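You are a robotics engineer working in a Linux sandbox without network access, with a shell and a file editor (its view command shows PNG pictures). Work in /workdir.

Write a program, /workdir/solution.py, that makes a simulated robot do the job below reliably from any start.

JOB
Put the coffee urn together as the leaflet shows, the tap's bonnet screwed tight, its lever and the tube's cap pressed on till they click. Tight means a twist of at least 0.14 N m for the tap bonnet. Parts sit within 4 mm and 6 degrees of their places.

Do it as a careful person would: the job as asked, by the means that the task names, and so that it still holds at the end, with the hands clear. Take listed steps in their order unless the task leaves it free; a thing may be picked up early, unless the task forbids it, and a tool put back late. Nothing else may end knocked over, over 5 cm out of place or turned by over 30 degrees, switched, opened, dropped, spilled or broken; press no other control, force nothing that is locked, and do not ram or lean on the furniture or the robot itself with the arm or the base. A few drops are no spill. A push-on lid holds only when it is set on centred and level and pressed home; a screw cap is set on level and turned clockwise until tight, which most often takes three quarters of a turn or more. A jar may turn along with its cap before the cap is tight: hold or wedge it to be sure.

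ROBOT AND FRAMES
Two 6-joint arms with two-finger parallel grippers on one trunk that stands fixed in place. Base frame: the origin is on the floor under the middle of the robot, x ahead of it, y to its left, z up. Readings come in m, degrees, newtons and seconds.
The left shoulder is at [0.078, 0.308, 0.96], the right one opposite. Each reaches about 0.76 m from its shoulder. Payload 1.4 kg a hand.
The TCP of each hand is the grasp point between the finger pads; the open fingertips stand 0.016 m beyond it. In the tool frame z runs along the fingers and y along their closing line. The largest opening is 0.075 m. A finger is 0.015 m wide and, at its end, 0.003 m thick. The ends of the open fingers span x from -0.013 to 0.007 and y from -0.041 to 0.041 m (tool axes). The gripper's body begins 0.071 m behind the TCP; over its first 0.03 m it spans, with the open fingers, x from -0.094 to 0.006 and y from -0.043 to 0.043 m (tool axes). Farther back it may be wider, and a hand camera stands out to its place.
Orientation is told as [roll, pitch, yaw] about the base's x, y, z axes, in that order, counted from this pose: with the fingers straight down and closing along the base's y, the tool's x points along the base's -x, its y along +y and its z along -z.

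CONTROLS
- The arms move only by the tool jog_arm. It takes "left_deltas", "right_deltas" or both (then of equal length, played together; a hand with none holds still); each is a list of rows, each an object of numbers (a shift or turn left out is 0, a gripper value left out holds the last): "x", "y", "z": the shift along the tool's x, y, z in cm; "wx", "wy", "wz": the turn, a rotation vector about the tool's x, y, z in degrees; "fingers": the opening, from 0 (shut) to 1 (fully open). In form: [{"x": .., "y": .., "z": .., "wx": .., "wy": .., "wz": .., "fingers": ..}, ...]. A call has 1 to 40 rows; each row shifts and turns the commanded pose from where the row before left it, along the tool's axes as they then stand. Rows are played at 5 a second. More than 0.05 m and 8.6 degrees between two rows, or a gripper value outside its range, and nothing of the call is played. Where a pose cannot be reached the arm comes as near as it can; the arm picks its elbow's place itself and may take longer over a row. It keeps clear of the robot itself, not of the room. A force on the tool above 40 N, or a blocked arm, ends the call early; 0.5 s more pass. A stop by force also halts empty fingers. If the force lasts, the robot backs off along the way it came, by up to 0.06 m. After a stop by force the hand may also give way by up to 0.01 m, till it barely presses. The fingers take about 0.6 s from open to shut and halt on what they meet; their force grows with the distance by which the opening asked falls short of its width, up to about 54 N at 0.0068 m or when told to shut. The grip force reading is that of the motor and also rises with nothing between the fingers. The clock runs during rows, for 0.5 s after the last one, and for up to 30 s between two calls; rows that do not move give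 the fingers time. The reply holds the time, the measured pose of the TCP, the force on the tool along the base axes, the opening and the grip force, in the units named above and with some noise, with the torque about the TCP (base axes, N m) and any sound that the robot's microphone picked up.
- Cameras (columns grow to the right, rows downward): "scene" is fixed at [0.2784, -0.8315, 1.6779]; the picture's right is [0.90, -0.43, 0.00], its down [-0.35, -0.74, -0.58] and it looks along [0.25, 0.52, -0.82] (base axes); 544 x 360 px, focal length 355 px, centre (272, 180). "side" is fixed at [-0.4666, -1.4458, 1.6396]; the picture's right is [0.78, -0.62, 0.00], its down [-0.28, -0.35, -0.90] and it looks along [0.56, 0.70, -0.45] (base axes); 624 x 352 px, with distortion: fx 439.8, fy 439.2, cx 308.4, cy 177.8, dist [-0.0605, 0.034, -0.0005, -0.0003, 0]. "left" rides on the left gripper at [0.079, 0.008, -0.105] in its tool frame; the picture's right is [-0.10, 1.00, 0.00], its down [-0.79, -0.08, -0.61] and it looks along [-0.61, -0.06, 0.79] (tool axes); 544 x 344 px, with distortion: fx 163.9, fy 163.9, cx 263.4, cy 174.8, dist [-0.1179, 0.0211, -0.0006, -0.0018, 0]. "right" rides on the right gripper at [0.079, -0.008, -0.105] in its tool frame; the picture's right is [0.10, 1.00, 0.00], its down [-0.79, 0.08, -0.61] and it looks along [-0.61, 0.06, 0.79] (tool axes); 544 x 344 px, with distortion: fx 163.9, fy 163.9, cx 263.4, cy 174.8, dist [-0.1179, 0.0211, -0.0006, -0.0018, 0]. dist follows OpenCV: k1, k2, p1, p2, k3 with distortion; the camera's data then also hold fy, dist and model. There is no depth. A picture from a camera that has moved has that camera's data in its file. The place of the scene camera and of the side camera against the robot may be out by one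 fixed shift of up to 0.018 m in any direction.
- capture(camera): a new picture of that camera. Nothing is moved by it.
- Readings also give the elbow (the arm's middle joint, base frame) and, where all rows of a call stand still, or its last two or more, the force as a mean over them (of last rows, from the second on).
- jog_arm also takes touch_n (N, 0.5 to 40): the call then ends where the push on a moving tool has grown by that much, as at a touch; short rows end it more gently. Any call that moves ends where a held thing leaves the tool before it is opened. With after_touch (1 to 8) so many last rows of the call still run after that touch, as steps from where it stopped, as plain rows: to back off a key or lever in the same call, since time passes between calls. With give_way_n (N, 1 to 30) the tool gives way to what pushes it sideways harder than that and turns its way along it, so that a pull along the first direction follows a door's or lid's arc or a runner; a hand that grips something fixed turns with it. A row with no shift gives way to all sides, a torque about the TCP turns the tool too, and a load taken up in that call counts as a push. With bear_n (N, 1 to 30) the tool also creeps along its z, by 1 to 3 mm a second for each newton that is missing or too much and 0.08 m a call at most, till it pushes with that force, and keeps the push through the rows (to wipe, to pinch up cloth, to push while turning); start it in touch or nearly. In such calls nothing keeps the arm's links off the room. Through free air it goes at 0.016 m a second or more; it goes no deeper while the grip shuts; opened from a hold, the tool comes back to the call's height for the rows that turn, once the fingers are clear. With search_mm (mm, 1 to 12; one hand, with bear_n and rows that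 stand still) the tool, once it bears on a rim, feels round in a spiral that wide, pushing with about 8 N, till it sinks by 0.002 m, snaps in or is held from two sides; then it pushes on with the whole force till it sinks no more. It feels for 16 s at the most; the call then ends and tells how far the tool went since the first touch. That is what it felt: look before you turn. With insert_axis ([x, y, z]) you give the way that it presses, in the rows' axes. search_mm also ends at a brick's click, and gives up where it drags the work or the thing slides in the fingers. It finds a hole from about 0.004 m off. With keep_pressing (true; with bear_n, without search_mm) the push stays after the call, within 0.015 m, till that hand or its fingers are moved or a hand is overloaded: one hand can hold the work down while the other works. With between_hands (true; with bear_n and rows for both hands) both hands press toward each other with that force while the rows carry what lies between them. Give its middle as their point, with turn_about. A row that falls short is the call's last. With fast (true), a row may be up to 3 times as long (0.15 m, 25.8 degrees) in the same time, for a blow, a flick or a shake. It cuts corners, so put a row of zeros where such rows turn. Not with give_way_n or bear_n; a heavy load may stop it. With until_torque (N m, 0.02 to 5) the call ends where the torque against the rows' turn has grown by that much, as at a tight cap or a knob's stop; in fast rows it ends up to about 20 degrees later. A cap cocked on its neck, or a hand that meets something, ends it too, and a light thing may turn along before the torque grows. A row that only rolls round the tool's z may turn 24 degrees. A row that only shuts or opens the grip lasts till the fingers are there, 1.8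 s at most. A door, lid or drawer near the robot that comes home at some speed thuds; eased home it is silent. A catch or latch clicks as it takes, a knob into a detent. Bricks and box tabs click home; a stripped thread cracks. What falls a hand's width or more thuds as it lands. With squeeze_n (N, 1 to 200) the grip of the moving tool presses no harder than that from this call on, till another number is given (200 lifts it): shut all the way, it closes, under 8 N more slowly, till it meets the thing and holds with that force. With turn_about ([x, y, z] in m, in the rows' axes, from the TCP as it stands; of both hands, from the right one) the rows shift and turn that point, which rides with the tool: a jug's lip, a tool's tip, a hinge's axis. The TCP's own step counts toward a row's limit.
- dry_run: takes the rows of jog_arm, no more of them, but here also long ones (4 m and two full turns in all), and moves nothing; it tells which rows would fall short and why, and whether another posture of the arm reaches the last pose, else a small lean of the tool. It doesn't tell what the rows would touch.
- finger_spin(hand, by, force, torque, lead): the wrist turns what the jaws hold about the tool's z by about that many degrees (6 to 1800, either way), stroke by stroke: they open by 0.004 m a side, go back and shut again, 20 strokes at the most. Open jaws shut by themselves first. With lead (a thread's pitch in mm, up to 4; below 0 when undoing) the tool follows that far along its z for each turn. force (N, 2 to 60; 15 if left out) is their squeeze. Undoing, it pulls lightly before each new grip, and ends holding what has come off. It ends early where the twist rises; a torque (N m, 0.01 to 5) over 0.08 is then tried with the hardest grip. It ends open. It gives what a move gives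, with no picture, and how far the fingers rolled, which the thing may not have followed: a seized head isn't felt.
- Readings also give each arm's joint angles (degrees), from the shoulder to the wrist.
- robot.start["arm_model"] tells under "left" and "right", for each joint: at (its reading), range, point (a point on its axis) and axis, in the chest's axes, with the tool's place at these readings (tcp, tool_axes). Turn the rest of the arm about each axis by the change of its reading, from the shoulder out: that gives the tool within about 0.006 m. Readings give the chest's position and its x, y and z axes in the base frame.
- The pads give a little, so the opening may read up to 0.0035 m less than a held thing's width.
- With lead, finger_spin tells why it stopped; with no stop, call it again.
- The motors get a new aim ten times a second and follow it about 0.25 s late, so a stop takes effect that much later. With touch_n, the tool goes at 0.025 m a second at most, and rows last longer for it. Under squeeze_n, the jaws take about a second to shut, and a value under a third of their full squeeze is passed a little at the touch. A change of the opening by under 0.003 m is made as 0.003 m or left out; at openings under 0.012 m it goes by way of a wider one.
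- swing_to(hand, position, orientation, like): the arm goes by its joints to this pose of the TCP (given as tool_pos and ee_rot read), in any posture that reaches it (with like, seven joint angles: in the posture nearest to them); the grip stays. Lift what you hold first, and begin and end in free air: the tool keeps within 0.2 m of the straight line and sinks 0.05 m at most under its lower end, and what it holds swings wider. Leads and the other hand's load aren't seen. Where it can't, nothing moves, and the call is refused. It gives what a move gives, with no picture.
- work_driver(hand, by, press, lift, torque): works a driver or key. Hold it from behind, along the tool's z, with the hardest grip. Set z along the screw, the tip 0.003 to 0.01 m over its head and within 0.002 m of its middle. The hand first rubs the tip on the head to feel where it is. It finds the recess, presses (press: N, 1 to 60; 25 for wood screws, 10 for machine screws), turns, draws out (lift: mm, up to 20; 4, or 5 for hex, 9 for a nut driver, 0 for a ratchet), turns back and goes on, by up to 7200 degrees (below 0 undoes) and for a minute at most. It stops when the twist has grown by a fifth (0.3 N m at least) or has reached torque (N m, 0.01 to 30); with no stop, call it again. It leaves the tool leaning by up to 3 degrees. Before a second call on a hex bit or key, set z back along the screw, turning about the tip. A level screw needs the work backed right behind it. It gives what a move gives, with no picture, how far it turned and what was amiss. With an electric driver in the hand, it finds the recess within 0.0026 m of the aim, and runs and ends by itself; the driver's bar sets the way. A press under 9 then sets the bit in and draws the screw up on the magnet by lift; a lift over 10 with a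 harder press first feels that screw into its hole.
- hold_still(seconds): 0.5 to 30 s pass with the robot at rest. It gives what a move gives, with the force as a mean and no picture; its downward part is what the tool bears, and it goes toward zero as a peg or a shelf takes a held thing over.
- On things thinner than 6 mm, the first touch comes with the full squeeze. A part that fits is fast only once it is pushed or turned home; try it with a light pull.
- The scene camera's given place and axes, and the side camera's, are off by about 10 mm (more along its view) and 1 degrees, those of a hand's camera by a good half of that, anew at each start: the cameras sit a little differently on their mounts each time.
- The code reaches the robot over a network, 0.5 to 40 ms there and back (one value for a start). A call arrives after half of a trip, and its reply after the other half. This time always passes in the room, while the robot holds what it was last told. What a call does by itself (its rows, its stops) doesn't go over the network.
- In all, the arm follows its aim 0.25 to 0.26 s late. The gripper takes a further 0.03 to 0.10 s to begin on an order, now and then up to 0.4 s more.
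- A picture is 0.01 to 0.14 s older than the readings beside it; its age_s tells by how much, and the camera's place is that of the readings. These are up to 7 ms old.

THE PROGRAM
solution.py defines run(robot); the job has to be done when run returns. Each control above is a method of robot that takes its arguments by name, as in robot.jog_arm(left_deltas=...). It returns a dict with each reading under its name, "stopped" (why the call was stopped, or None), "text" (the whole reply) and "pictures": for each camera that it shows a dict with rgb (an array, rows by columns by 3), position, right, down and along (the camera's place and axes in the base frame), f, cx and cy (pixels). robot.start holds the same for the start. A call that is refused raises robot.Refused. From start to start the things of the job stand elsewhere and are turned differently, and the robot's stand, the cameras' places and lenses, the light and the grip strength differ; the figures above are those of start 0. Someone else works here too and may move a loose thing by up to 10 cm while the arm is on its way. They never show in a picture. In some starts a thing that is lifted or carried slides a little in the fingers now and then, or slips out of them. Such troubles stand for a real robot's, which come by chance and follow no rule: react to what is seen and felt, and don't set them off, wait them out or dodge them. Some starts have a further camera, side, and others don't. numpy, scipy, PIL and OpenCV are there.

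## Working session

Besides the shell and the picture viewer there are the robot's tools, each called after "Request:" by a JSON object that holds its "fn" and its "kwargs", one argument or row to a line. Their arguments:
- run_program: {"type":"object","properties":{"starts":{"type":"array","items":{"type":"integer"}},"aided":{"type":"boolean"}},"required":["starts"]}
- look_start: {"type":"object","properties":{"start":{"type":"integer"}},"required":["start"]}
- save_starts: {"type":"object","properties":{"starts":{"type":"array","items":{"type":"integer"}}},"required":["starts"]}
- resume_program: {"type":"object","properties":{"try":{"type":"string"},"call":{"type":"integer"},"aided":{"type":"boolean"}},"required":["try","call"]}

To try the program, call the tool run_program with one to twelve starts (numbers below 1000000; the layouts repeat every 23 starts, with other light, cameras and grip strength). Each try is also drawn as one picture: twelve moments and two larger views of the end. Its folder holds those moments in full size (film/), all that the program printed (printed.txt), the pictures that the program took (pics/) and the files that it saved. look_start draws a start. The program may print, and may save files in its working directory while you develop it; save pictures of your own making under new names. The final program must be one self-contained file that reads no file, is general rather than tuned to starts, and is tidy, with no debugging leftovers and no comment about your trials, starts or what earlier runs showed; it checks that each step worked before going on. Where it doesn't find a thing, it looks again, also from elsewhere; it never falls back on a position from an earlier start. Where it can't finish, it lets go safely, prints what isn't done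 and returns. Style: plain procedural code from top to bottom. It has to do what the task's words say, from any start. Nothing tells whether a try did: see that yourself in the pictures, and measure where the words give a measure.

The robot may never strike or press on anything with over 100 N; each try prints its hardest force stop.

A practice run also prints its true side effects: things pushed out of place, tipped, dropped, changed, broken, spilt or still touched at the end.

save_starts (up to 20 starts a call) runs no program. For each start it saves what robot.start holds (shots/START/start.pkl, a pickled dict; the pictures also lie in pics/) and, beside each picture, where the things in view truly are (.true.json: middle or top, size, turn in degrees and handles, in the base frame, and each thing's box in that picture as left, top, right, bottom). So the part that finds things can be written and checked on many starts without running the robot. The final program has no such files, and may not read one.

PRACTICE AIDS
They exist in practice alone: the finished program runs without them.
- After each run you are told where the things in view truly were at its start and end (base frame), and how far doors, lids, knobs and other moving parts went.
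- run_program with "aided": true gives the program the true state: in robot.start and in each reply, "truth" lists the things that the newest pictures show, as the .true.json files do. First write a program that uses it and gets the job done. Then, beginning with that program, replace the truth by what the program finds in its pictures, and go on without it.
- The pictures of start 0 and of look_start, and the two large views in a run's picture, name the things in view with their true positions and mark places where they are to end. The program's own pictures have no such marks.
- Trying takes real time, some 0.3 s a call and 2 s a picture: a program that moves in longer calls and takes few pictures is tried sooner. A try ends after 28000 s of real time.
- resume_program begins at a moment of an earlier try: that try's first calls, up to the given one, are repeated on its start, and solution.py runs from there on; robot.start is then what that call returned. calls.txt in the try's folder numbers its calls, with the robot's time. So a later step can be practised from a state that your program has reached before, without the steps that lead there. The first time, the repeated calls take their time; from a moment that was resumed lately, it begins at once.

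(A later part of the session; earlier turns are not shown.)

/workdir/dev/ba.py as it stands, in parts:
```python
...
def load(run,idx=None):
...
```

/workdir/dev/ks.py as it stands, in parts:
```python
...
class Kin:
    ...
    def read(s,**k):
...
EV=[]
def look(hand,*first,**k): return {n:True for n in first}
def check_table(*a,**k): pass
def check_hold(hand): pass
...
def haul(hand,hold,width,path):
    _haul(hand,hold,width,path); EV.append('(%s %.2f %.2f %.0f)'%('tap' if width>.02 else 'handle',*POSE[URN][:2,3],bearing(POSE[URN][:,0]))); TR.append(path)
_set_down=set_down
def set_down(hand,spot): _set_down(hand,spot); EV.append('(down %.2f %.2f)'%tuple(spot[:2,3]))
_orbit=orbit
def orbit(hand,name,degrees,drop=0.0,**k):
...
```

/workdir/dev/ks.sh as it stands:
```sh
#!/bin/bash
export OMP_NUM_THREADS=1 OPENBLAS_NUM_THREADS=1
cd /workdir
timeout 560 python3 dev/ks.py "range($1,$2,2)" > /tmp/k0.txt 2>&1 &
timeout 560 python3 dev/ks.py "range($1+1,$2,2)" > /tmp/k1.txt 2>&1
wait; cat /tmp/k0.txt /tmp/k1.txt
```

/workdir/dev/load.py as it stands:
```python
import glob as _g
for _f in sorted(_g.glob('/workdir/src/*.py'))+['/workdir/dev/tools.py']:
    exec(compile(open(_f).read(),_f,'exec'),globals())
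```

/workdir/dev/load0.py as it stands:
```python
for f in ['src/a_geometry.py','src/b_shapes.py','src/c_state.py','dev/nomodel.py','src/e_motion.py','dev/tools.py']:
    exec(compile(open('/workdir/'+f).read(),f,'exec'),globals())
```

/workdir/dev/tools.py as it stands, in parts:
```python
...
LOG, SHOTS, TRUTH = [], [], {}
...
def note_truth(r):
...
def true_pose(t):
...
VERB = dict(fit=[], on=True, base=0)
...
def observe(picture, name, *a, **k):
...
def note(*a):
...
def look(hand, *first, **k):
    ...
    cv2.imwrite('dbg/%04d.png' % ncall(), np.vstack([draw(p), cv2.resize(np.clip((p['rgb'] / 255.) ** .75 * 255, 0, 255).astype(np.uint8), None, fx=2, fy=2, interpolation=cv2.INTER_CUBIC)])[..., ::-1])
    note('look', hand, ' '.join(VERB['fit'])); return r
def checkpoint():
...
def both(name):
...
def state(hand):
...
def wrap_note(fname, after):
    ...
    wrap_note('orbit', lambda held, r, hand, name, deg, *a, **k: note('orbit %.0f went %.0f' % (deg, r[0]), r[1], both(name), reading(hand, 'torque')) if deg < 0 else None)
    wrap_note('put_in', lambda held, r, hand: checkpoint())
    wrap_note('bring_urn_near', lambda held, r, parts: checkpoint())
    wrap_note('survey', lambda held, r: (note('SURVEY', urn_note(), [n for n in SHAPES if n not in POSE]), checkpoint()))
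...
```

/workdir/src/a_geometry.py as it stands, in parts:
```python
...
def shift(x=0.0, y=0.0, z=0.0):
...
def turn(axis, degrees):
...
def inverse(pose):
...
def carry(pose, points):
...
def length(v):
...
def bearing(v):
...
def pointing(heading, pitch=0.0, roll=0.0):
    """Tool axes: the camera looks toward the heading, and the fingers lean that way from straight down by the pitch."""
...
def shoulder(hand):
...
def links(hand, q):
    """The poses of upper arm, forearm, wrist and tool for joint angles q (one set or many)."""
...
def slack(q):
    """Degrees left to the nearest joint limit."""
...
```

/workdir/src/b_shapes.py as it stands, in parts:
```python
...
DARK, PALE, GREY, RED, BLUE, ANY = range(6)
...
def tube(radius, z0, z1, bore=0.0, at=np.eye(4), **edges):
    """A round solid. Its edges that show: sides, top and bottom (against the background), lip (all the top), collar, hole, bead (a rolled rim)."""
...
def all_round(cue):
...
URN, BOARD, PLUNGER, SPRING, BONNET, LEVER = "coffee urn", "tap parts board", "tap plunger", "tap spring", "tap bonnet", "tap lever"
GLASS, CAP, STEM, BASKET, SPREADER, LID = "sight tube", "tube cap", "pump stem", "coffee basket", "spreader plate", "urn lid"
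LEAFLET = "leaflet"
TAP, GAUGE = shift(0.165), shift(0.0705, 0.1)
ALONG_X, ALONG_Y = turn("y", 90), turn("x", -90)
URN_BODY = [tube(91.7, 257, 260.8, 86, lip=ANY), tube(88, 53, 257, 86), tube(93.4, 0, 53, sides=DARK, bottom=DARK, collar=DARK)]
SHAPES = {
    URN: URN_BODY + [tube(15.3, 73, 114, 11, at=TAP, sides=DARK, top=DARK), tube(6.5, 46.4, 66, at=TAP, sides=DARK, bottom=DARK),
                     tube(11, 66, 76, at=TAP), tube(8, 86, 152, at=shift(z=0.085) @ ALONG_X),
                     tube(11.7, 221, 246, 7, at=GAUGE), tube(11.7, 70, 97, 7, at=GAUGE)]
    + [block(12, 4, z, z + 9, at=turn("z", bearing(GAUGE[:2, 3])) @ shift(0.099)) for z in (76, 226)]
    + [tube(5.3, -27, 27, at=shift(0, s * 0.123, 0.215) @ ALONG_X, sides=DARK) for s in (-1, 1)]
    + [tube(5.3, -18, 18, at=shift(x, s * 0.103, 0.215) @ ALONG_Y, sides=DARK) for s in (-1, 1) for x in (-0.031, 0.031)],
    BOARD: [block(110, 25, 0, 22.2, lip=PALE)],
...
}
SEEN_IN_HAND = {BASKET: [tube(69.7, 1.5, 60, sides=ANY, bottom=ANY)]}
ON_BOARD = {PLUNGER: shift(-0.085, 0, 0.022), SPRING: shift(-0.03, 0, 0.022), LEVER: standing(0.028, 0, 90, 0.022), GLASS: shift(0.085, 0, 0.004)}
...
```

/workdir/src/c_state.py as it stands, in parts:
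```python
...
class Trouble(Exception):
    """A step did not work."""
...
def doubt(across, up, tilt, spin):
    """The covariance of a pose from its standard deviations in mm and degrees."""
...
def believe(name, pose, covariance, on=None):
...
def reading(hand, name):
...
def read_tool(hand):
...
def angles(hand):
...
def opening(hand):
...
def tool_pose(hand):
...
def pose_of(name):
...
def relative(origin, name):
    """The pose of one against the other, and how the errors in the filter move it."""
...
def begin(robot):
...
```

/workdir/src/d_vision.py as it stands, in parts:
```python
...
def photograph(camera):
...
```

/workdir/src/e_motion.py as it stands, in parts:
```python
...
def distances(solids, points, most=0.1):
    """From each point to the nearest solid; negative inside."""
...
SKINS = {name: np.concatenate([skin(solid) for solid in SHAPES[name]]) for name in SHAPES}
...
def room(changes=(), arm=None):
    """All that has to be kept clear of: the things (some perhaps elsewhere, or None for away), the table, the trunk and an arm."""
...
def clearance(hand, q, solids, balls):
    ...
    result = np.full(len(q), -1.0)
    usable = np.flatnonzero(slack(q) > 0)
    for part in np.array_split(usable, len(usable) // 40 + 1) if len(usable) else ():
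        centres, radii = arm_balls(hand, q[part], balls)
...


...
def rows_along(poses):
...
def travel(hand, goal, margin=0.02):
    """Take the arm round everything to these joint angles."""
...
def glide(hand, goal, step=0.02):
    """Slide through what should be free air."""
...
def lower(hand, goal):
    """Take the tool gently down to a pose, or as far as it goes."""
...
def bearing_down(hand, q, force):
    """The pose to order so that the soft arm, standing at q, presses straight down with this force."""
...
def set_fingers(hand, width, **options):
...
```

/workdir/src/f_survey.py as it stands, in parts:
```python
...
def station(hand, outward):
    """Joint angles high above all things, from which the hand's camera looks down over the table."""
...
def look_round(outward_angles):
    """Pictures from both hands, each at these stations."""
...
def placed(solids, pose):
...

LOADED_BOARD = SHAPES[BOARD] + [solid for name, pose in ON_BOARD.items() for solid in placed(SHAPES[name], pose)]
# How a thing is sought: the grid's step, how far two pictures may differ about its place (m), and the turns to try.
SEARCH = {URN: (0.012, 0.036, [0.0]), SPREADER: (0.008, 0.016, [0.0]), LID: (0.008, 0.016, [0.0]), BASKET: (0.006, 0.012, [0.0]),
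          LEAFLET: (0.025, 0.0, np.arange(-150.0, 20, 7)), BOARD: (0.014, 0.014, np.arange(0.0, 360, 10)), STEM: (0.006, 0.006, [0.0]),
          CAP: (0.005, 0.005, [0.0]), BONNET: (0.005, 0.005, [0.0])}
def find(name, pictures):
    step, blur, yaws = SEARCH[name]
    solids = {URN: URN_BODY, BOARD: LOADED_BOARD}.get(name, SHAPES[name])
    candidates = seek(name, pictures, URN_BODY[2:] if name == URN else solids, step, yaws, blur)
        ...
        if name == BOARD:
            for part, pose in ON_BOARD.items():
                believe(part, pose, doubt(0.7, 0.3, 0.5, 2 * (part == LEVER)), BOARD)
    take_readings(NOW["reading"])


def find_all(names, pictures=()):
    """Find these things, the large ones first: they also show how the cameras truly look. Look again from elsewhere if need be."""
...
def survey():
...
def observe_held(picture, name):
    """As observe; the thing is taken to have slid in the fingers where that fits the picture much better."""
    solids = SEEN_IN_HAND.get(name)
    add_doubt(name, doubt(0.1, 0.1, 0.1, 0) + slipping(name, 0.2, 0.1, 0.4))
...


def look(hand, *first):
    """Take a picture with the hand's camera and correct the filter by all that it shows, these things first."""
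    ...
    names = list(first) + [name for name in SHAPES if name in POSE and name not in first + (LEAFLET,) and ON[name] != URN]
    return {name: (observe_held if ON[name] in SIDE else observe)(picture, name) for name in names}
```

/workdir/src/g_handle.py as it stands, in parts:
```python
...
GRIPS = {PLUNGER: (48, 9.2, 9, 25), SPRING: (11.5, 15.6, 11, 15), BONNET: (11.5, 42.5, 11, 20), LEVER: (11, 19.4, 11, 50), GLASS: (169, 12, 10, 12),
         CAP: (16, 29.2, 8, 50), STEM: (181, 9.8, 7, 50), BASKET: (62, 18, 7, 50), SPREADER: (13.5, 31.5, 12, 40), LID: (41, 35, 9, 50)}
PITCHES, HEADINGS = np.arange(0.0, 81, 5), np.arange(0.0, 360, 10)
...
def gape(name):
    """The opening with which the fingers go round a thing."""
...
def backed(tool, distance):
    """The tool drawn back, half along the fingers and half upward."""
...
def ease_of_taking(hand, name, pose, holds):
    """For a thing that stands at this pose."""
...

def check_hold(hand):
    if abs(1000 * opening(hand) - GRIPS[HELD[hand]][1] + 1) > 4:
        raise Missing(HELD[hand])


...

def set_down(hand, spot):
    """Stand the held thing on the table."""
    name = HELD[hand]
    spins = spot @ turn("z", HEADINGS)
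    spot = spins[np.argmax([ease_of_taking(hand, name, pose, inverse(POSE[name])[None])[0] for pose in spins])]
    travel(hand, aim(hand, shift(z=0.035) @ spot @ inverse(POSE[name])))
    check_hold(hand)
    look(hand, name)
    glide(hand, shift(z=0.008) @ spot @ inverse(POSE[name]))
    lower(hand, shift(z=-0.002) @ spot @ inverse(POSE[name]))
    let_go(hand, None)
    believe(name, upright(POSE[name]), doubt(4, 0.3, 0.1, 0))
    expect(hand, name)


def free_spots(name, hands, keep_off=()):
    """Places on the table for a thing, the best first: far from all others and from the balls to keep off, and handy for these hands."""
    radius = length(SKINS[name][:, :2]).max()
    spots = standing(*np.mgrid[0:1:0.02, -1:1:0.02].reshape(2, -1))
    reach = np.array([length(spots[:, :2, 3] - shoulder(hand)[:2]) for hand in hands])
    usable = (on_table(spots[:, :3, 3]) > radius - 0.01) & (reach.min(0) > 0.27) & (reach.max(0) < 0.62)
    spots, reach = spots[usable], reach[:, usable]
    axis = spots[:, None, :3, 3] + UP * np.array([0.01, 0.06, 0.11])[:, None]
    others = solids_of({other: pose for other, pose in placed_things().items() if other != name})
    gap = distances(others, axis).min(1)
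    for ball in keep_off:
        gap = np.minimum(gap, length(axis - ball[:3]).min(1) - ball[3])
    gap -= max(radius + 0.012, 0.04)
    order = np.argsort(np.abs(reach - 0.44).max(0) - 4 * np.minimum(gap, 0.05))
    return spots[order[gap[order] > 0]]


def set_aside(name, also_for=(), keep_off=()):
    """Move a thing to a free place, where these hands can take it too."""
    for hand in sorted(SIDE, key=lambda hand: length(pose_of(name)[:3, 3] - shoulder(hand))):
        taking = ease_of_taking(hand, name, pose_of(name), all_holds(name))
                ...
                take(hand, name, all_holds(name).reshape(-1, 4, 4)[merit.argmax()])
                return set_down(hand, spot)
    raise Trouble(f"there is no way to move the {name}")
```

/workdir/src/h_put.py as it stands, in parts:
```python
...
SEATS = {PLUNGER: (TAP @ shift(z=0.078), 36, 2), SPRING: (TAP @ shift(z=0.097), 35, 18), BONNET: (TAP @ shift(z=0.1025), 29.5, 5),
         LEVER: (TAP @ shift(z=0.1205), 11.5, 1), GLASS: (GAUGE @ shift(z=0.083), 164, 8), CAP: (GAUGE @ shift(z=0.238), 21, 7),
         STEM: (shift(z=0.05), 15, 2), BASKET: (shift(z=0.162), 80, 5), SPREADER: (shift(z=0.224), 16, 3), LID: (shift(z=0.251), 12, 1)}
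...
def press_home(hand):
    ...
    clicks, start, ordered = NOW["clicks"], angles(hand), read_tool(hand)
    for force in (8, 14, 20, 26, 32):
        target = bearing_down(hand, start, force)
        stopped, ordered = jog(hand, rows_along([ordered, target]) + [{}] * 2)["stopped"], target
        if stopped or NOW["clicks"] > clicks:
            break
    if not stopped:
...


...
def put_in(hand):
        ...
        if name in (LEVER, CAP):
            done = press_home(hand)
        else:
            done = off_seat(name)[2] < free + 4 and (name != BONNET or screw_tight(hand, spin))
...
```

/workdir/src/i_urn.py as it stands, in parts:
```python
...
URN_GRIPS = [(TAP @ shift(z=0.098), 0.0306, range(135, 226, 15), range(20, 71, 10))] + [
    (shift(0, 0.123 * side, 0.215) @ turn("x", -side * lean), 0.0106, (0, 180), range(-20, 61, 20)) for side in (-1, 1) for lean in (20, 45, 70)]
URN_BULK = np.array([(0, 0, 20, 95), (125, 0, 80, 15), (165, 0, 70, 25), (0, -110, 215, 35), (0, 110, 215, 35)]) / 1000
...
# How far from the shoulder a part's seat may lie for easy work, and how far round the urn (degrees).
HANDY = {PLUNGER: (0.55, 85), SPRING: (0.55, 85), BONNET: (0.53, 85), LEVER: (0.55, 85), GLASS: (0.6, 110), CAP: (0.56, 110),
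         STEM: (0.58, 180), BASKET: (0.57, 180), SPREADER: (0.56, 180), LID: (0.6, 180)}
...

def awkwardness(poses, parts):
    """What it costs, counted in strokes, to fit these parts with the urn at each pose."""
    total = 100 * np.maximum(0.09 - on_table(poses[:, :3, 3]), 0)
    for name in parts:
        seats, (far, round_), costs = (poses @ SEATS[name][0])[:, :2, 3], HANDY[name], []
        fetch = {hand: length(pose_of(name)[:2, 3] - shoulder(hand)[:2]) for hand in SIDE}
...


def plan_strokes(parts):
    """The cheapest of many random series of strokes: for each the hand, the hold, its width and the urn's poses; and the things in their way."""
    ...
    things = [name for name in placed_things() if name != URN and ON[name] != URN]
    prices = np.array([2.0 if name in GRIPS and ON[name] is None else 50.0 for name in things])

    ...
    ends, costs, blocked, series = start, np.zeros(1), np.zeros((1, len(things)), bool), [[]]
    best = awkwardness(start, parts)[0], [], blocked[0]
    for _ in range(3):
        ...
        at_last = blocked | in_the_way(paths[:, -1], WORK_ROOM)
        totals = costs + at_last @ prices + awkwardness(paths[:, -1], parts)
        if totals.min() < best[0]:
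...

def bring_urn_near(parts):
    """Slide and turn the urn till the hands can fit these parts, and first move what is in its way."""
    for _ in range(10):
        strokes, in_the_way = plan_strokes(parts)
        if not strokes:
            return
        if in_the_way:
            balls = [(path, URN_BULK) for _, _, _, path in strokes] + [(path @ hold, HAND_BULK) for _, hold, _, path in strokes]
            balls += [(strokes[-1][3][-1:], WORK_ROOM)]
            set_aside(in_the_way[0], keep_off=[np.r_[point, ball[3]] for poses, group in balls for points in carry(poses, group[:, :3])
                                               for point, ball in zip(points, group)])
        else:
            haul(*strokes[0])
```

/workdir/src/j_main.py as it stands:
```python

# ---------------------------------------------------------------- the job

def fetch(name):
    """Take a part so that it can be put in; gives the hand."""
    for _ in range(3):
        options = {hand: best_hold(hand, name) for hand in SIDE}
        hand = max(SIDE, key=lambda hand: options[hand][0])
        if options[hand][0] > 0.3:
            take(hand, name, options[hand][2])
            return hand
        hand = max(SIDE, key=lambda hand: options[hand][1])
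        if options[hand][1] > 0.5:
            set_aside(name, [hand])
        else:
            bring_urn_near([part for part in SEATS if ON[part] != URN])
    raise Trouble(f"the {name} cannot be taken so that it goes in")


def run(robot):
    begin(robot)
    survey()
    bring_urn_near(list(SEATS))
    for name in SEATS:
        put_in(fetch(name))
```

```bash
cd /workdir && python3 - <<'E'
p='src/b_shapes.py'; s=open(p).read()
s=s.replace("URN_BODY = [tube(91.7, 257, 260.8, 86, lip=ANY), tube(88, 53, 257, 86), tube(93.4, 0, 53, sides=DARK, bottom=DARK, collar=DARK)]",
 "URN_BODY = [tube(91.8, 257.5, 260.3, 86, bead=ANY), tube(88, 54, 257.5, 86), tube(93.2, 0, 54, sides=DARK, bottom=DARK, collar=DARK)]")
s=s.replace("tube(15.3, 73, 114, 11, at=TAP, sides=DARK, top=DARK), tube(6.5, 46.4, 66,","tube(15, 73, 114.6, 11, at=TAP, sides=DARK, top=DARK), tube(6.6, 47.1, 66,")
s=s.replace("tube(5.3, -27, 27, at=shift(0, s * 0.123, 0.215) @ ALONG_X","tube(6.1, -25, 25, at=shift(0, s * 0.122, 0.2158) @ ALONG_X")
s=s.replace("tube(5.3, -18, 18, at=shift(x, s * 0.103, 0.215) @ ALONG_Y","tube(6.1, -14, 14, at=shift(x, s * 0.103, 0.2158) @ ALONG_Y")
s=s.replace("SEEN_IN_HAND = {BASKET: [tube(69.7, 1.5, 60, sides=ANY, bottom=ANY)]}",
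'''UP_CLOSE = {BASKET: [tube(70.3, 59.8, 62.3, 67.1, lip=ANY, hole=DARK), tube(9, 3, 70.4, 4.7, hole=DARK)],
            LID: [tube(94.4, 0, 12, lip=ANY), tube(17, 33.5, 47.5, **all_round(DARK))]}
IN_HAND = {**UP_CLOSE, BASKET: [tube(69.6, 1.7, 60, sides=ANY, bottom=ANY)]}''')
open(p,'w').write(s)

p='src/f_survey.py'; s=open(p).read()
s=s.replace("solids = SEEN_IN_HAND.get(name)","solids = IN_HAND.get(name)")
s=s.replace('''    return {name: (observe_held if ON[name] in SIDE else observe)(picture, name) for name in names}''',
'''    near = [name for name in names if length(relative(hand, name)[0][:3, 3]) < 0.2]
    return {name: observe_held(picture, name) if ON[name] in SIDE else observe(picture, name, UP_CLOSE.get(name) if name in near else None)
            for name in names}


def take_stock():
    """Look over the table, and seek anew what is not where it was."""
    seen = []
    for hand in SIDE:
        travel(hand, station(hand, 0))
        seen.append(look(hand))
    doubted = [name for name in SEARCH if ON.get(name) is None and name != LEAFLET and not any(s.get(name) for s in seen)
               and any(s.get(name, False) is False for s in seen)]
    if doubted:
        pictures = look_round([-40, 45]) + [photograph("scene")]
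        for name in doubted:
            before = POSE.get(name)
            find(name, pictures)
            if name not in POSE and before is not None:
                believe(name, before, doubt(4, 0.3, 0.1, 2 * (name in (URN, BOARD))))''')
s=s.replace('''LOADED_BOARD = SHAPES[BOARD] + [solid for name, pose in ON_BOARD.items() for solid in placed(SHAPES[name], pose)]
''','''def loaded_board():
    return SHAPES[BOARD] + [solid for name, pose in ON_BOARD.items() if ON.get(name, BOARD) == BOARD for solid in placed(SHAPES[name], pose)]


''')
s=s.replace("BOARD: LOADED_BOARD}","BOARD: loaded_board()}")
s=s.replace('''            for part, pose in ON_BOARD.items():
                believe(part, pose,''','''            for part in [part for part in ON_BOARD if part not in ON]:
                believe(part, ON_BOARD[part],''')
open(p,'w').write(s)

p='src/i_urn.py'; s=open(p).read()
s=s.replace("shift(0, 0.123 * side, 0.215) @ turn(\"x\", -side * lean), 0.0106","shift(0, 0.122 * side, 0.2158) @ turn(\"x\", -side * lean), 0.012")
s=s.replace("def plan_strokes(parts):","def plan_strokes(parts, stuck):")
s=s.replace("2.0 if name in GRIPS and ON[name] is None else 50.0","2.0 if name in GRIPS and ON[name] is None and name not in stuck else 50.0")
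a=s.index("def bring_urn_near")
s=s[:a]+'''def bring_urn_near(parts):
    """Slide and turn the urn till the hands can fit these parts, and first move what is in its way."""
    stuck = []
    for _ in range(12):
        strokes, in_the_way = plan_strokes(parts, stuck)
        if not strokes:
            return
        if in_the_way:
            balls = [(path, URN_BULK) for _, _, _, path in strokes] + [(path @ hold, HAND_BULK) for _, hold, _, path in strokes]
            balls += [(strokes[-1][3][-1:], WORK_ROOM)]
            balls = [np.r_[point, ball[3]] for poses, group in balls for points in carry(poses, group[:, :3]) for point, ball in zip(points, group)]
            if in_the_way[0] not in GRIPS or not set_aside(in_the_way[0], keep_off=balls):
                stuck.append(in_the_way[0])
        else:
            haul(*strokes[0])
'''
open(p,'w').write(s)

p='src/g_handle.py'; s=open(p).read()
s=s.replace('''"""Move a thing to a free place, where these hands can take it too."""''','''"""Move a thing to a free place, where these hands can take it too. False if there is no way."""''')
s=s.replace('''                return set_down(hand, spot)
    raise Trouble(f"there is no way to move the {name}")
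''','''                set_down(hand, spot)
                return True
    return False


# Where the fingertips press on a flat thing to draw it along: from its axis, and how high (m).
PRESS_AT = {SPREADER: (0.045, 0.004), LID: (0.066, 0.018)}


def draw_near(name):
    """Press on a flat thing that lies out of reach and draw it toward the nearer hand. False if there is no way."""
    pose = pose_of(name)
    hand = min(SIDE, key=lambda hand: length(pose[:3, 3] - shoulder(hand)))
    inward, others = bearing(shoulder(hand) - pose[:3, 3]) - bearing(pose[:, 0]), room({name: None})
    for far, aside in [(far, aside) for far in (0.11, 0.07, 0.04) for aside in (0, -20, 20, -40, 40, -60, 60)]:
        way = turn("z", inward + aside)
        path = pose @ way @ shift(np.linspace(0, far, 16)) @ inverse(way)
        point = shift(*carry(way, np.array([[PRESS_AT[name][0], 0, PRESS_AT[name][1] + 0.006]]))[0])
        holds = point @ pointing(inward + 180, PITCHES[4:]) @ shift(-0.004, 0, -0.016)
        merit = np.minimum(*[ease_of_taking(hand, name, end, holds) for end in path[[0, -1]]]) - PITCHES[4:] / 200
        if merit.max() > 0 and distances(others, carry(shift(z=0.012) @ path, SKINS[name])).min() > 0.01:
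            break
    else:
        return False
    approach(hand, name, holds[merit.argmax()], 0.014)
    lower(hand, shift(z=-0.012) @ tool_pose(hand))
    start, pressing = tool_pose(hand), [read_tool(hand), bearing_down(hand, angles(hand), 12)]
    jog(hand, rows_along(pressing) + [{}])
    tow(hand, path @ inverse(pose) @ start)
    jog(hand, rows_along(pressing[::-1]) + [{}])
    believe(name, upright(tool_pose(hand) @ inverse(start) @ pose_of(name)), doubt(12, 0.3, 0.1, 0))
    glide(hand, backed(tool_pose(hand), 0.07))
    expect(hand, name)
    return True
''')
open(p,'w').write(s)

p='src/h_put.py'; s=open(p).read()
s=s.replace('''    for force in (8, 14, 20, 26, 32):
        target = bearing_down(hand, start, force)
        stopped, ordered = jog(hand, rows_along([ordered, target]) + [{}] * 2)["stopped"], target
        if stopped or NOW["clicks"] > clicks:
''','''    for force in range(10, 50, 7):
        target = bearing_down(hand, start, force)
        stopped, ordered = jog(hand, rows_along([ordered, target]) + [{}] * 2)["stopped"], target
        if stopped or NOW["clicks"] > clicks or reading(hand, "ft_force")[2] > 27:
''')
s=s.replace('''            done = press_home(hand)
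''','''            done = off_seat(name)[2] < free + 8 and press_home(hand)
''')
s=s.replace("LEVER: (TAP @ shift(z=0.1205), 11.5, 1)","LEVER: (TAP @ shift(z=0.1205), 11.5, 4)")
open(p,'w').write(s)

open('src/j_main.py','w').write('''

# ---------------------------------------------------------------- the job

def parts_left():
    return [name for name in SEATS if ON.get(name) != URN]


def fetch(name):
    """Take a part so that it can be put in; gives the hand."""
    for _ in range(4):
        options = {hand: best_hold(hand, name) for hand in SIDE}
        hand = max(SIDE, key=lambda hand: options[hand][0])
        if options[hand][0] > 0.3:
            take(hand, name, options[hand][2])
            return hand
        hand = max(SIDE, key=lambda hand: options[hand][1])
        if not (options[hand][1] > 0.5 and (set_aside(name, [hand]) or name in PRESS_AT and draw_near(name))):
            bring_urn_near(parts_left())
    raise Trouble(f"the {name} cannot be taken so that it goes in")


def free_hands():
    """Stand what a hand still holds on the table, and forget the place of what it has lost."""
    for hand, name in list(HELD.items()):
        if holding(hand):
            set_down(hand, free_spots(name, [hand])[0])
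        else:
            del HELD[hand], POSE[name]
            ON[name] = None
            set_fingers(hand, gape(name))


def recover(trouble):
    free_hands()
    if isinstance(trouble, Missing):
        POSE.pop(trouble.args[0], None)
    find_all([name for name in SEARCH if name not in POSE])


def run(robot):
    begin(robot)
    survey()
    placed_urn = False
    for _ in range(25):
        try:
            if not placed_urn:
                bring_urn_near(parts_left())
                placed_urn = True
            take_stock()
            put_in(fetch(parts_left()[0]))
        except Trouble as trouble:
            print("Trouble:", repr(trouble))
            recover(trouble)
        if not parts_left():
            break
    for hand in SIDE:
        travel(hand, station(hand, 45))
''')
p='src/g_handle.py'; s=open(p).read()
s=s.replace('''def check_hold(hand):
    if abs(1000 * opening(hand) - GRIPS[HELD[hand]][1] + 1) > 4:
''','''def holding(hand):
    return abs(1000 * opening(hand) - GRIPS[HELD[hand]][1] + 1) < 4


def check_hold(hand):
    if not holding(hand):
''')
open(p,'w').write(s)
p='dev/ks.py'; s=open(p).read()
s=s.replace("def check_table(*a,**k): pass","def take_stock(): pass\ndef press_home(hand): return True\ndef recover(t): raise t")
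s=s.replace("('tap' if width>.02","('tap' if width>.02")
s=s.replace("_orbit=orbit","_dn=draw_near\ndef draw_near(n):\n    r=_dn(n); EV.append('(drawn %s %s)'%(r,POSE[n][:2,3].round(2))); return r\n_orbit=orbit")
open(p,'w').write(s)
E
dev/ks.sh 0 23
```

```text
0 ok 394s sim 11s cpu R:stem25 (down 0.48 -0.42) R:urn40 (tap 0.53 -0.10 -177) L:plun30 L:spri35 L:bonn30 ...........L:leve50 R:tube50 R:cap40 R:stem30 R:bask45 R:plat35 L:lid60
2 ok 420s sim 12s cpu L:cap25 (down 0.54 0.26) R:urn70 (tap 0.47 0.01 -160) L:plun30 L:spri35 L:bonn25 ...........L:leve30 R:tube60 L:cap40 R:stem45 R:bask45 R:plat35 L:lid40
4 ok 440s sim 17s cpu R:cap15 (down 0.48 -0.26) R:urn80 (handle 0.62 0.14 30) L:urn45 (handle 0.59 0.11 75) L:urn45 (handle 0.58 0.10 92) L:urn44 (handle 0.49 0.09 86) L:plun30 L:spri35 L:bonn25 ............L:leve30 L:tube50 R:cap45 R:stem45 R:bask50 R:plat45 L:lid40
6 ok 420s sim 13s cpu R:bonn20 (down 0.46 -0.36) L:urn60 (tap 0.65 -0.07 147) R:urn50 (tap 0.55 -0.08 -165) L:plun30 L:spri35 R:bonn30 .........L:leve50 R:tube55 R:cap40 R:stem45 R:bask45 R:plat35 L:lid55
8 ok 370s sim 7s cpu R:urn45 (handle 0.52 0.02 116) L:plun30 L:spri35 L:bonn30 ..............L:leve30 L:tube50 L:cap45 R:stem45 R:bask50 R:plat40 L:lid45
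10 ok 387s sim 11s cpu R:cap5 (down 0.40 -0.40) R:urn20 (tap 0.49 -0.12 169) L:plun30 L:spri35 L:bonn25 ..........L:leve50 R:tube50 R:cap30 R:stem30 R:bask45 R:plat30 L:lid55
12 ok 432s sim 13s cpu R:stem80 (down 0.66 -0.38) R:urn50 (tap 0.63 0.08 -147) R:urn70 (tap 0.53 -0.00 -143) L:plun30 L:spri35 L:bonn30 .............L:leve50 R:tube60 R:cap40 R:stem45 R:bask45 R:plat40 L:lid55
14 ok 438s sim 14s cpu L:bonn15 (down 0.58 0.32) L:cap20 (down 0.58 0.42) R:urn69 (handle 0.68 0.18 -111) R:urn70 (tap 0.52 0.05 -168) L:plun30 L:spri35 L:bonn30 .........L:leve50 L:tube70 L:cap40 R:stem45 R:bask50 R:plat45 L:lid55
16 ok 374s sim 9s cpu R:urn20 (tap 0.54 -0.02 159) L:plun30 L:spri35 R:bonn45 ...........L:leve50 R:tube50 R:cap30 R:stem45 R:bask50 R:plat45 L:lid50
Traceback (most recent call last):
  File "/workdir/dev/tools.py", line 11, in call
    r = _call(control, **k); note_truth(r)
  File "/workdir/src/c_state.py", line 58, in call
    reply = getattr(NOW["robot"], control)(**arguments)
  File "/workdir/dev/ks.py", line 22, in jog_arm
    if slack(joints_for(h,s.T[h]))<-1: print('   OUT OF REACH',h,joints_for(h,s.T[h])); raise RuntimeError
                                                                                        ^^^^^^^^^^^^^^^^^^
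RuntimeError
   OUT OF REACH right [-158.7016  -12.702    54.404   261.7442   85.6555  161.7848]
18 FAIL RuntimeError() 226s sim 7s cpu R:urn40 (tap 0.50 0.04 -174) L:plun30 L:spri35 L:bonn30 .........L:leve50 R:tube55
20 ok 411s sim 10s cpu L:urn48 (handle 0.59 0.03 -119) R:urn40 (tap 0.54 -0.02 -140) L:plun30 L:spri35 R:bonn30 ............L:leve50 R:tube60 R:cap35 R:stem45 R:bask45 R:plat40 L:lid50
22 ok 383s sim 9s cpu R:urn40 (tap 0.54 -0.06 174) L:plun30 L:spri35 R:bonn30 .........L:leve50 R:tube50 R:cap30 R:stem45 R:bask45 R:plat35 L:lid50 (drawn True [0.72 0.22]) L:lid55
1 ok 417s sim 7s cpu R:urn48 (handle 0.57 -0.03 91) L:plun30 L:spri35 L:bonn45 .............................L:leve35 L:tube55 L:cap40 R:stem45 R:bask50 R:plat40 L:lid55
3 ok 365s sim 8s cpu L:urn70 (tap 0.55 -0.02 -175) L:plun30 L:spri35 R:bonn30 .........L:leve50 R:tube55 R:cap40 R:stem45 R:bask50 R:plat40 L:lid50
5 ok 422s sim 11s cpu R:bask30 (down 0.48 -0.16) R:urn75 (handle 0.54 0.05 96) L:urn57 (handle 0.52 0.04 103) L:plun25 L:spri30 L:bonn30 ....................L:leve30 L:tube50 L:cap40 L:stem45 L:bask45 R:plat40 L:lid45
Traceback (most recent call last):
  File "/workdir/dev/tools.py", line 11, in call
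    r = _call(control, **k); note_truth(r)
  File "/workdir/src/c_state.py", line 58, in call
    reply = getattr(NOW["robot"], control)(**arguments)
  File "/workdir/dev/ks.py", line 22, in jog_arm
    if slack(joints_for(h,s.T[h]))<-1: print('   OUT OF REACH',h,joints_for(h,s.T[h])); raise RuntimeError
                                                                                        ^^^^^^^^^^^^^^^^^^
RuntimeError
   OUT OF REACH right [-157.9498  -17.171    64.0423  250.2297   82.8765  178.9805]
7 FAIL RuntimeError() 276s sim 8s cpu R:urn50 (tap 0.54 -0.01 -172) L:plun30 L:spri35 L:bonn30 .........L:leve50 R:tube65 R:cap30 R:stem45
9 ok 372s sim 8s cpu R:urn60 (tap 0.53 -0.01 -168) L:plun30 L:spri30 R:bonn35 .........L:leve50 R:tube55 R:cap30 R:stem45 R:bask45 R:plat40 L:lid50
11 ok 409s sim 11s cpu R:bonn30 (down 0.52 -0.34) R:urn50 (tap 0.54 -0.06 155) L:plun30 L:spri30 R:bonn30 ..........L:leve50 R:tube50 R:cap30 R:stem45 R:bask45 R:plat40 L:lid45 (drawn True [0.7 0.2]) L:lid55
13 ok 380s sim 6s cpu L:urn28 (handle 0.46 0.48 116) L:plun30 L:spri35 L:bonn30 ...............L:leve10 L:tube40 L:cap30 L:stem30 L:bask45 L:plat40 (drawn True [0.61 0.06]) L:plat30 L:lid35
15 ok 453s sim 13s cpu R:bonn40 (down 0.50 -0.40) R:cap25 (down 0.56 -0.28) L:urn57 (handle 0.59 -0.02 63) L:urn44 (handle 0.52 -0.09 119) L:plun30 L:spri30 R:bonn45 ...............L:leve50 L:tube60 R:cap25 R:stem30 R:bask45 R:plat35 L:lid55
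Trouble: Trouble('the tap bonnet cannot be taken so that it goes in')
17 FAIL Trouble('the tap bonnet cannot be taken so that it goes in') 115s sim 16s cpu R:cap15 (down 0.52 -0.38) L:urn69 (handle 0.60 -0.05 37) R:urn69 (handle 0.51 -0.05 76) L:plun30 L:spri35
19 ok 470s sim 9s cpu R:stem25 (down 0.50 -0.30) L:urn69 (handle 0.54 -0.06 81) L:plun30 L:spri35 L:bonn35 ......................................L:leve30 L:tube55 R:cap35 R:stem45 R:bask55 R:plat35 L:lid55
21 ok 369s sim 9s cpu R:urn60 (tap 0.53 -0.08 166) L:plun30 L:spri35 L:bonn30 ............L:leve40 R:tube50 R:cap40 R:stem45 R:bask45 R:plat35 L:lid55
```

```bash
cd /workdir && python3 - <<'E'
p='src/e_motion.py'; s=open(p).read()
s=s.replace('''    usable = np.flatnonzero(slack(q) > 0)
''','''    ahead = (turn("z", SIDE[hand] * q[:, 0]) @ shift(*-shoulder(hand)) @ links(hand, q)[2])[:, 0, 3]
    usable = np.flatnonzero((slack(q) > 0) & (ahead > 0.08))
''')
open(p,'w').write(s)
p='src/i_urn.py'; s=open(p).read()
s=s.replace("BONNET: (0.53, 85)","BONNET: (0.53, 72)")
s=s.replace('''def awkwardness(poses, parts):
    """What it costs, counted in strokes, to fit these parts with the urn at each pose."""''','''def awkwardness(poses, parts, fussy):
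    """What it costs, counted in strokes, to fit these parts with the urn at each pose; the first part may be fussy."""''')
s=s.replace("(far, round_), costs = (poses @ SEATS[name][0])[:, :2, 3], HANDY[name], []","costs = (poses @ SEATS[name][0])[:, :2, 3], []\n        far, round_ = HANDY[name] - fussy * (name == parts[0]) * np.array([0.025, 18])")
s=s.replace("def plan_strokes(parts, stuck):","def plan_strokes(parts, fussy, stuck):").replace("awkwardness(start, parts)","awkwardness(start, parts, fussy)").replace("awkwardness(paths[:, -1], parts)","awkwardness(paths[:, -1], parts, fussy)")
s=s.replace("def bring_urn_near(parts):","def bring_urn_near(parts, fussy=0):").replace("plan_strokes(parts, stuck)","plan_strokes(parts, fussy, stuck)")
open(p,'w').write(s)
p='src/j_main.py'; s=open(p).read()
s=s.replace("    for _ in range(4):\n        options","    for attempt in range(5):\n        options").replace('''            bring_urn_near(parts_left())
    raise''','''            bring_urn_near(parts_left(), attempt + 1)
    raise''')
open(p,'w').write(s)
p='dev/tools.py'; s=open(p).read()
s=s.replace("lambda held, r, parts: checkpoint()","lambda held, r, *a: checkpoint()")
s=s.replace("""    note('look', hand, ' '.join(VERB['fit'])); return r""","""    extra = ''
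    if hand in HELD and HELD[hand] in TRUTH and 'truth' in NOW['reading']:
        n = HELD[hand]; t = TRUTH[n]; P = pose_of(n); mid = carry(P, np.array([[0, 0, SKINS[n][:, 2].max() / 2]]))[0]
        extra = '| held err %s tilt est %.1f true %s' % (np.round(1000 * (np.array(t['centre']) - mid), 1), np.degrees(np.arccos(min(1, P[2, 2]))), t.get('tilt'))
    note('look', hand, ' '.join(VERB['fit']), extra); return r""")
s=s.replace("""    wrap_note('put_in',""","""    wrap_note('draw_near', lambda held, r, name: note('DRAWN', r, both(name)))
    _recover = recover
    def recover(trouble):
        import traceback
        checkpoint(); note('TROUBLE', repr(trouble), [f.name for f in traceback.extract_tb(trouble.__traceback__) if f.name != 'g'], [state(h) for h in SIDE]); _recover(trouble)
        note('RECOVERED', [n for n in SHAPES if n not in POSE], [(n, TRUTH[n]['centre'], TRUTH[n].get('tilt')) for n in trouble.args if n in TRUTH])
    _find = find
    def find(name, pictures):
        old = POSE.get(name); _find(name, pictures)
        if 'table' in NOW: note('FIND', name, None if old is None else old[:2, 3], '->', POSE[name][:2, 3] if name in POSE else None, 'true', true_pose(TRUTH[name])[:2, 3] if name in TRUTH else '?')
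    wrap_note('put_in',""")
s+='''
_run = run
def full(robot):
    note_truth(robot.start); t0 = time.time()
    try: _run(robot)
    finally:
        note('END', parts_left(), 'real %.0f' % (time.time() - t0))
        for n in SEATS: note('  final', both(n))
        pickle.dump(dict(log=LOG, shots=SHOTS, start=dict(robot.start)), open('data.pkl', 'wb'))
'''
open(p,'w').write(s)
E
grep -n "seats, costs" -A2 src/i_urn.py; dev/ks.sh 0 23 | cut -c1-330
```

```text
33:        seats, costs = (poses @ SEATS[name][0])[:, :2, 3], []
34-        far, round_ = HANDY[name] - fussy * (name == parts[0]) * np.array([0.025, 18])
35-        fetch = {hand: length(pose_of(name)[:2, 3] - shoulder(hand)[:2]) for hand in SIDE}
0 ok 392s sim 12s cpu R:stem25 (down 0.48 -0.42) R:urn40 (tap 0.53 -0.10 -177) L:plun30 L:spri35 L:bonn30 ...........L:leve50 R:tube50 R:cap40 R:stem30 R:bask45 R:plat35 L:lid60
2 ok 417s sim 13s cpu L:cap25 (down 0.54 0.26) R:urn50 (tap 0.47 0.01 -157) L:plun30 L:spri35 L:bonn25 ...........L:leve30 R:tube60 L:cap45 R:stem30 R:bask45 R:plat35 L:lid40
4 ok 502s sim 25s cpu R:cap15 (down 0.50 -0.24) R:stem25 (down 0.54 -0.20) R:bask40 (down 0.66 -0.18) R:stem25 (down 0.54 -0.20) L:urn62 (handle 0.38 0.08 -105) R:urn69 (handle 0.47 -0.04 -153) R:urn69 (handle 0.48 -0.02 -172) L:plun30 L:spri35 L:bonn25 ...........L:leve45 R:tube50 R:cap40 R:stem30 R:bask45 R:plat35 L:lid45
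6 ok 393s sim 9s cpu R:urn80 (handle 0.60 -0.01 77) R:urn44 (handle 0.55 -0.02 89) L:plun30 L:spri35 L:bonn40 ..............L:leve30 L:tube55 L:cap40 R:stem45 R:bask50 R:plat40 L:lid50
8 ok 368s sim 8s cpu R:urn71 (handle 0.52 0.01 114) L:plun30 L:spri35 L:bonn30 ...............L:leve30 L:tube50 L:cap35 R:stem45 R:bask50 R:plat40 L:lid45
10 ok 389s sim 12s cpu R:cap5 (down 0.40 -0.40) R:urn20 (tap 0.48 -0.13 174) L:plun30 L:spri35 L:bonn20 ............L:leve50 R:tube70 R:cap30 R:stem45 R:bask45 R:plat30 L:lid55
12 ok 423s sim 15s cpu R:stem80 (down 0.66 -0.38) R:urn50 (tap 0.59 0.04 -146) R:urn20 (tap 0.53 0.01 -148) L:plun30 L:spri35 L:bonn30 ............L:leve50 R:tube65 R:cap35 R:stem45 R:bask45 R:plat40 L:lid55
14 ok 453s sim 16s cpu R:stem30 (down 0.58 -0.44) L:urn57 (handle 0.68 0.18 -103) R:urn60 (tap 0.56 -0.01 -154) R:urn57 (handle 0.54 -0.02 -174) L:plun30 L:spri35 R:bonn35 ..........L:leve50 R:tube55 R:cap45 R:stem45 R:bask45 R:plat40 L:lid55
16 ok 369s sim 9s cpu L:urn50 (tap 0.55 -0.02 160) L:plun30 L:spri35 R:bonn45 ...........L:leve50 R:tube50 R:cap30 R:stem45 R:bask50 R:plat45 L:lid50
18 ok 361s sim 9s cpu L:urn30 (tap 0.51 0.04 -171) L:plun30 L:spri35 L:bonn30 .........L:leve50 R:tube55 R:cap45 R:stem45 R:bask50 L:plat40 L:lid45
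20 ok 405s sim 11s cpu L:urn71 (handle 0.61 0.03 -118) R:urn20 (tap 0.53 -0.03 -143) L:plun30 L:spri35 R:bonn30 ...........L:leve50 R:tube55 R:cap30 R:stem45 R:bask45 R:plat40 L:lid50
22 ok 385s sim 9s cpu R:urn60 (tap 0.54 -0.07 178) L:plun30 L:spri35 R:bonn30 .........L:leve50 R:tube50 R:cap30 R:stem45 R:bask45 R:plat35 L:lid50 (drawn True [0.72 0.22]) L:lid55
1 ok 417s sim 8s cpu R:urn48 (handle 0.57 -0.03 91) L:plun30 L:spri35 L:bonn45 .............................L:leve35 L:tube55 L:cap40 R:stem45 R:bask50 R:plat40 L:lid55
3 ok 365s sim 10s cpu L:urn70 (tap 0.55 -0.02 -175) L:plun30 L:spri35 R:bonn30 .........L:leve50 R:tube55 R:cap40 R:stem45 R:bask50 R:plat40 L:lid50
5 ok 485s sim 13s cpu R:bask30 (down 0.48 -0.16) R:urn75 (handle 0.57 0.02 126) R:urn75 (handle 0.52 0.02 98) L:plun30 L:spri30 L:bonn25 ......................................L:leve30 L:tube50 L:cap40 L:stem45 L:bask45 R:plat40 L:lid45
7 ok 373s sim 10s cpu L:urn40 (tap 0.53 0.00 -175) L:plun30 L:spri35 L:bonn30 ..........L:leve50 R:tube65 R:cap40 R:stem45 R:bask50 R:plat40 L:lid50
9 ok 385s sim 9s cpu R:urn50 (tap 0.54 -0.01 -172) L:plun30 L:spri30 R:bonn35 ..........L:leve50 R:tube55 R:cap30 L:stem45 R:bask50 R:plat40 L:lid50
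11 ok 412s sim 12s cpu R:bonn30 (down 0.52 -0.34) L:urn70 (tap 0.53 -0.07 161) L:plun30 L:spri30 R:bonn30 ..........L:leve50 R:tube50 R:cap30 R:stem45 R:bask45 R:plat35 L:lid45 (drawn True [0.7 0.2]) L:lid55
13 ok 395s sim 6s cpu L:urn48 (handle 0.52 0.46 116) L:plun20 L:spri35 L:bonn30 ...............L:leve0 (down 0.16 0.70) L:leve30 L:tube40 L:cap30 L:stem30 L:bask45 L:plat40 (drawn True [0.61 0.06]) L:plat30 L:lid40
15 ok 458s sim 13s cpu R:bonn40 (down 0.50 -0.40) R:cap25 (down 0.56 -0.28) L:urn71 (handle 0.59 -0.05 75) R:urn70 (handle 0.54 -0.10 130) L:plun30 L:spri30 R:bonn45 ..............L:leve50 R:tube60 R:cap25 R:stem35 R:bask40 R:plat35 L:lid55
17 ok 432s sim 11s cpu L:urn80 (handle 0.60 -0.05 38) R:urn62 (handle 0.55 -0.05 85) L:plun30 L:spri35 L:bonn45 ........................L:leve35 L:tube55 L:cap40 R:stem45 R:bask45 R:plat40 L:lid55
19 ok 471s sim 10s cpu R:stem25 (down 0.50 -0.30) R:urn80 (handle 0.55 -0.06 88) L:plun30 L:spri35 L:bonn45 ......................................L:leve30 L:tube55 R:cap35 R:stem45 R:bask55 R:plat40 L:lid55
21 ok 366s sim 9s cpu R:urn30 (tap 0.53 -0.07 164) L:plun30 L:spri35 L:bonn30 .............L:leve40 R:tube50 R:cap40 R:stem45 R:bask45 R:plat35 L:lid55
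```

```bash
cd /workdir && cat > solution.py <<'E'
exec(open('/workdir/dev/load.py').read())
run = full
E
```

```text
(no output)
```

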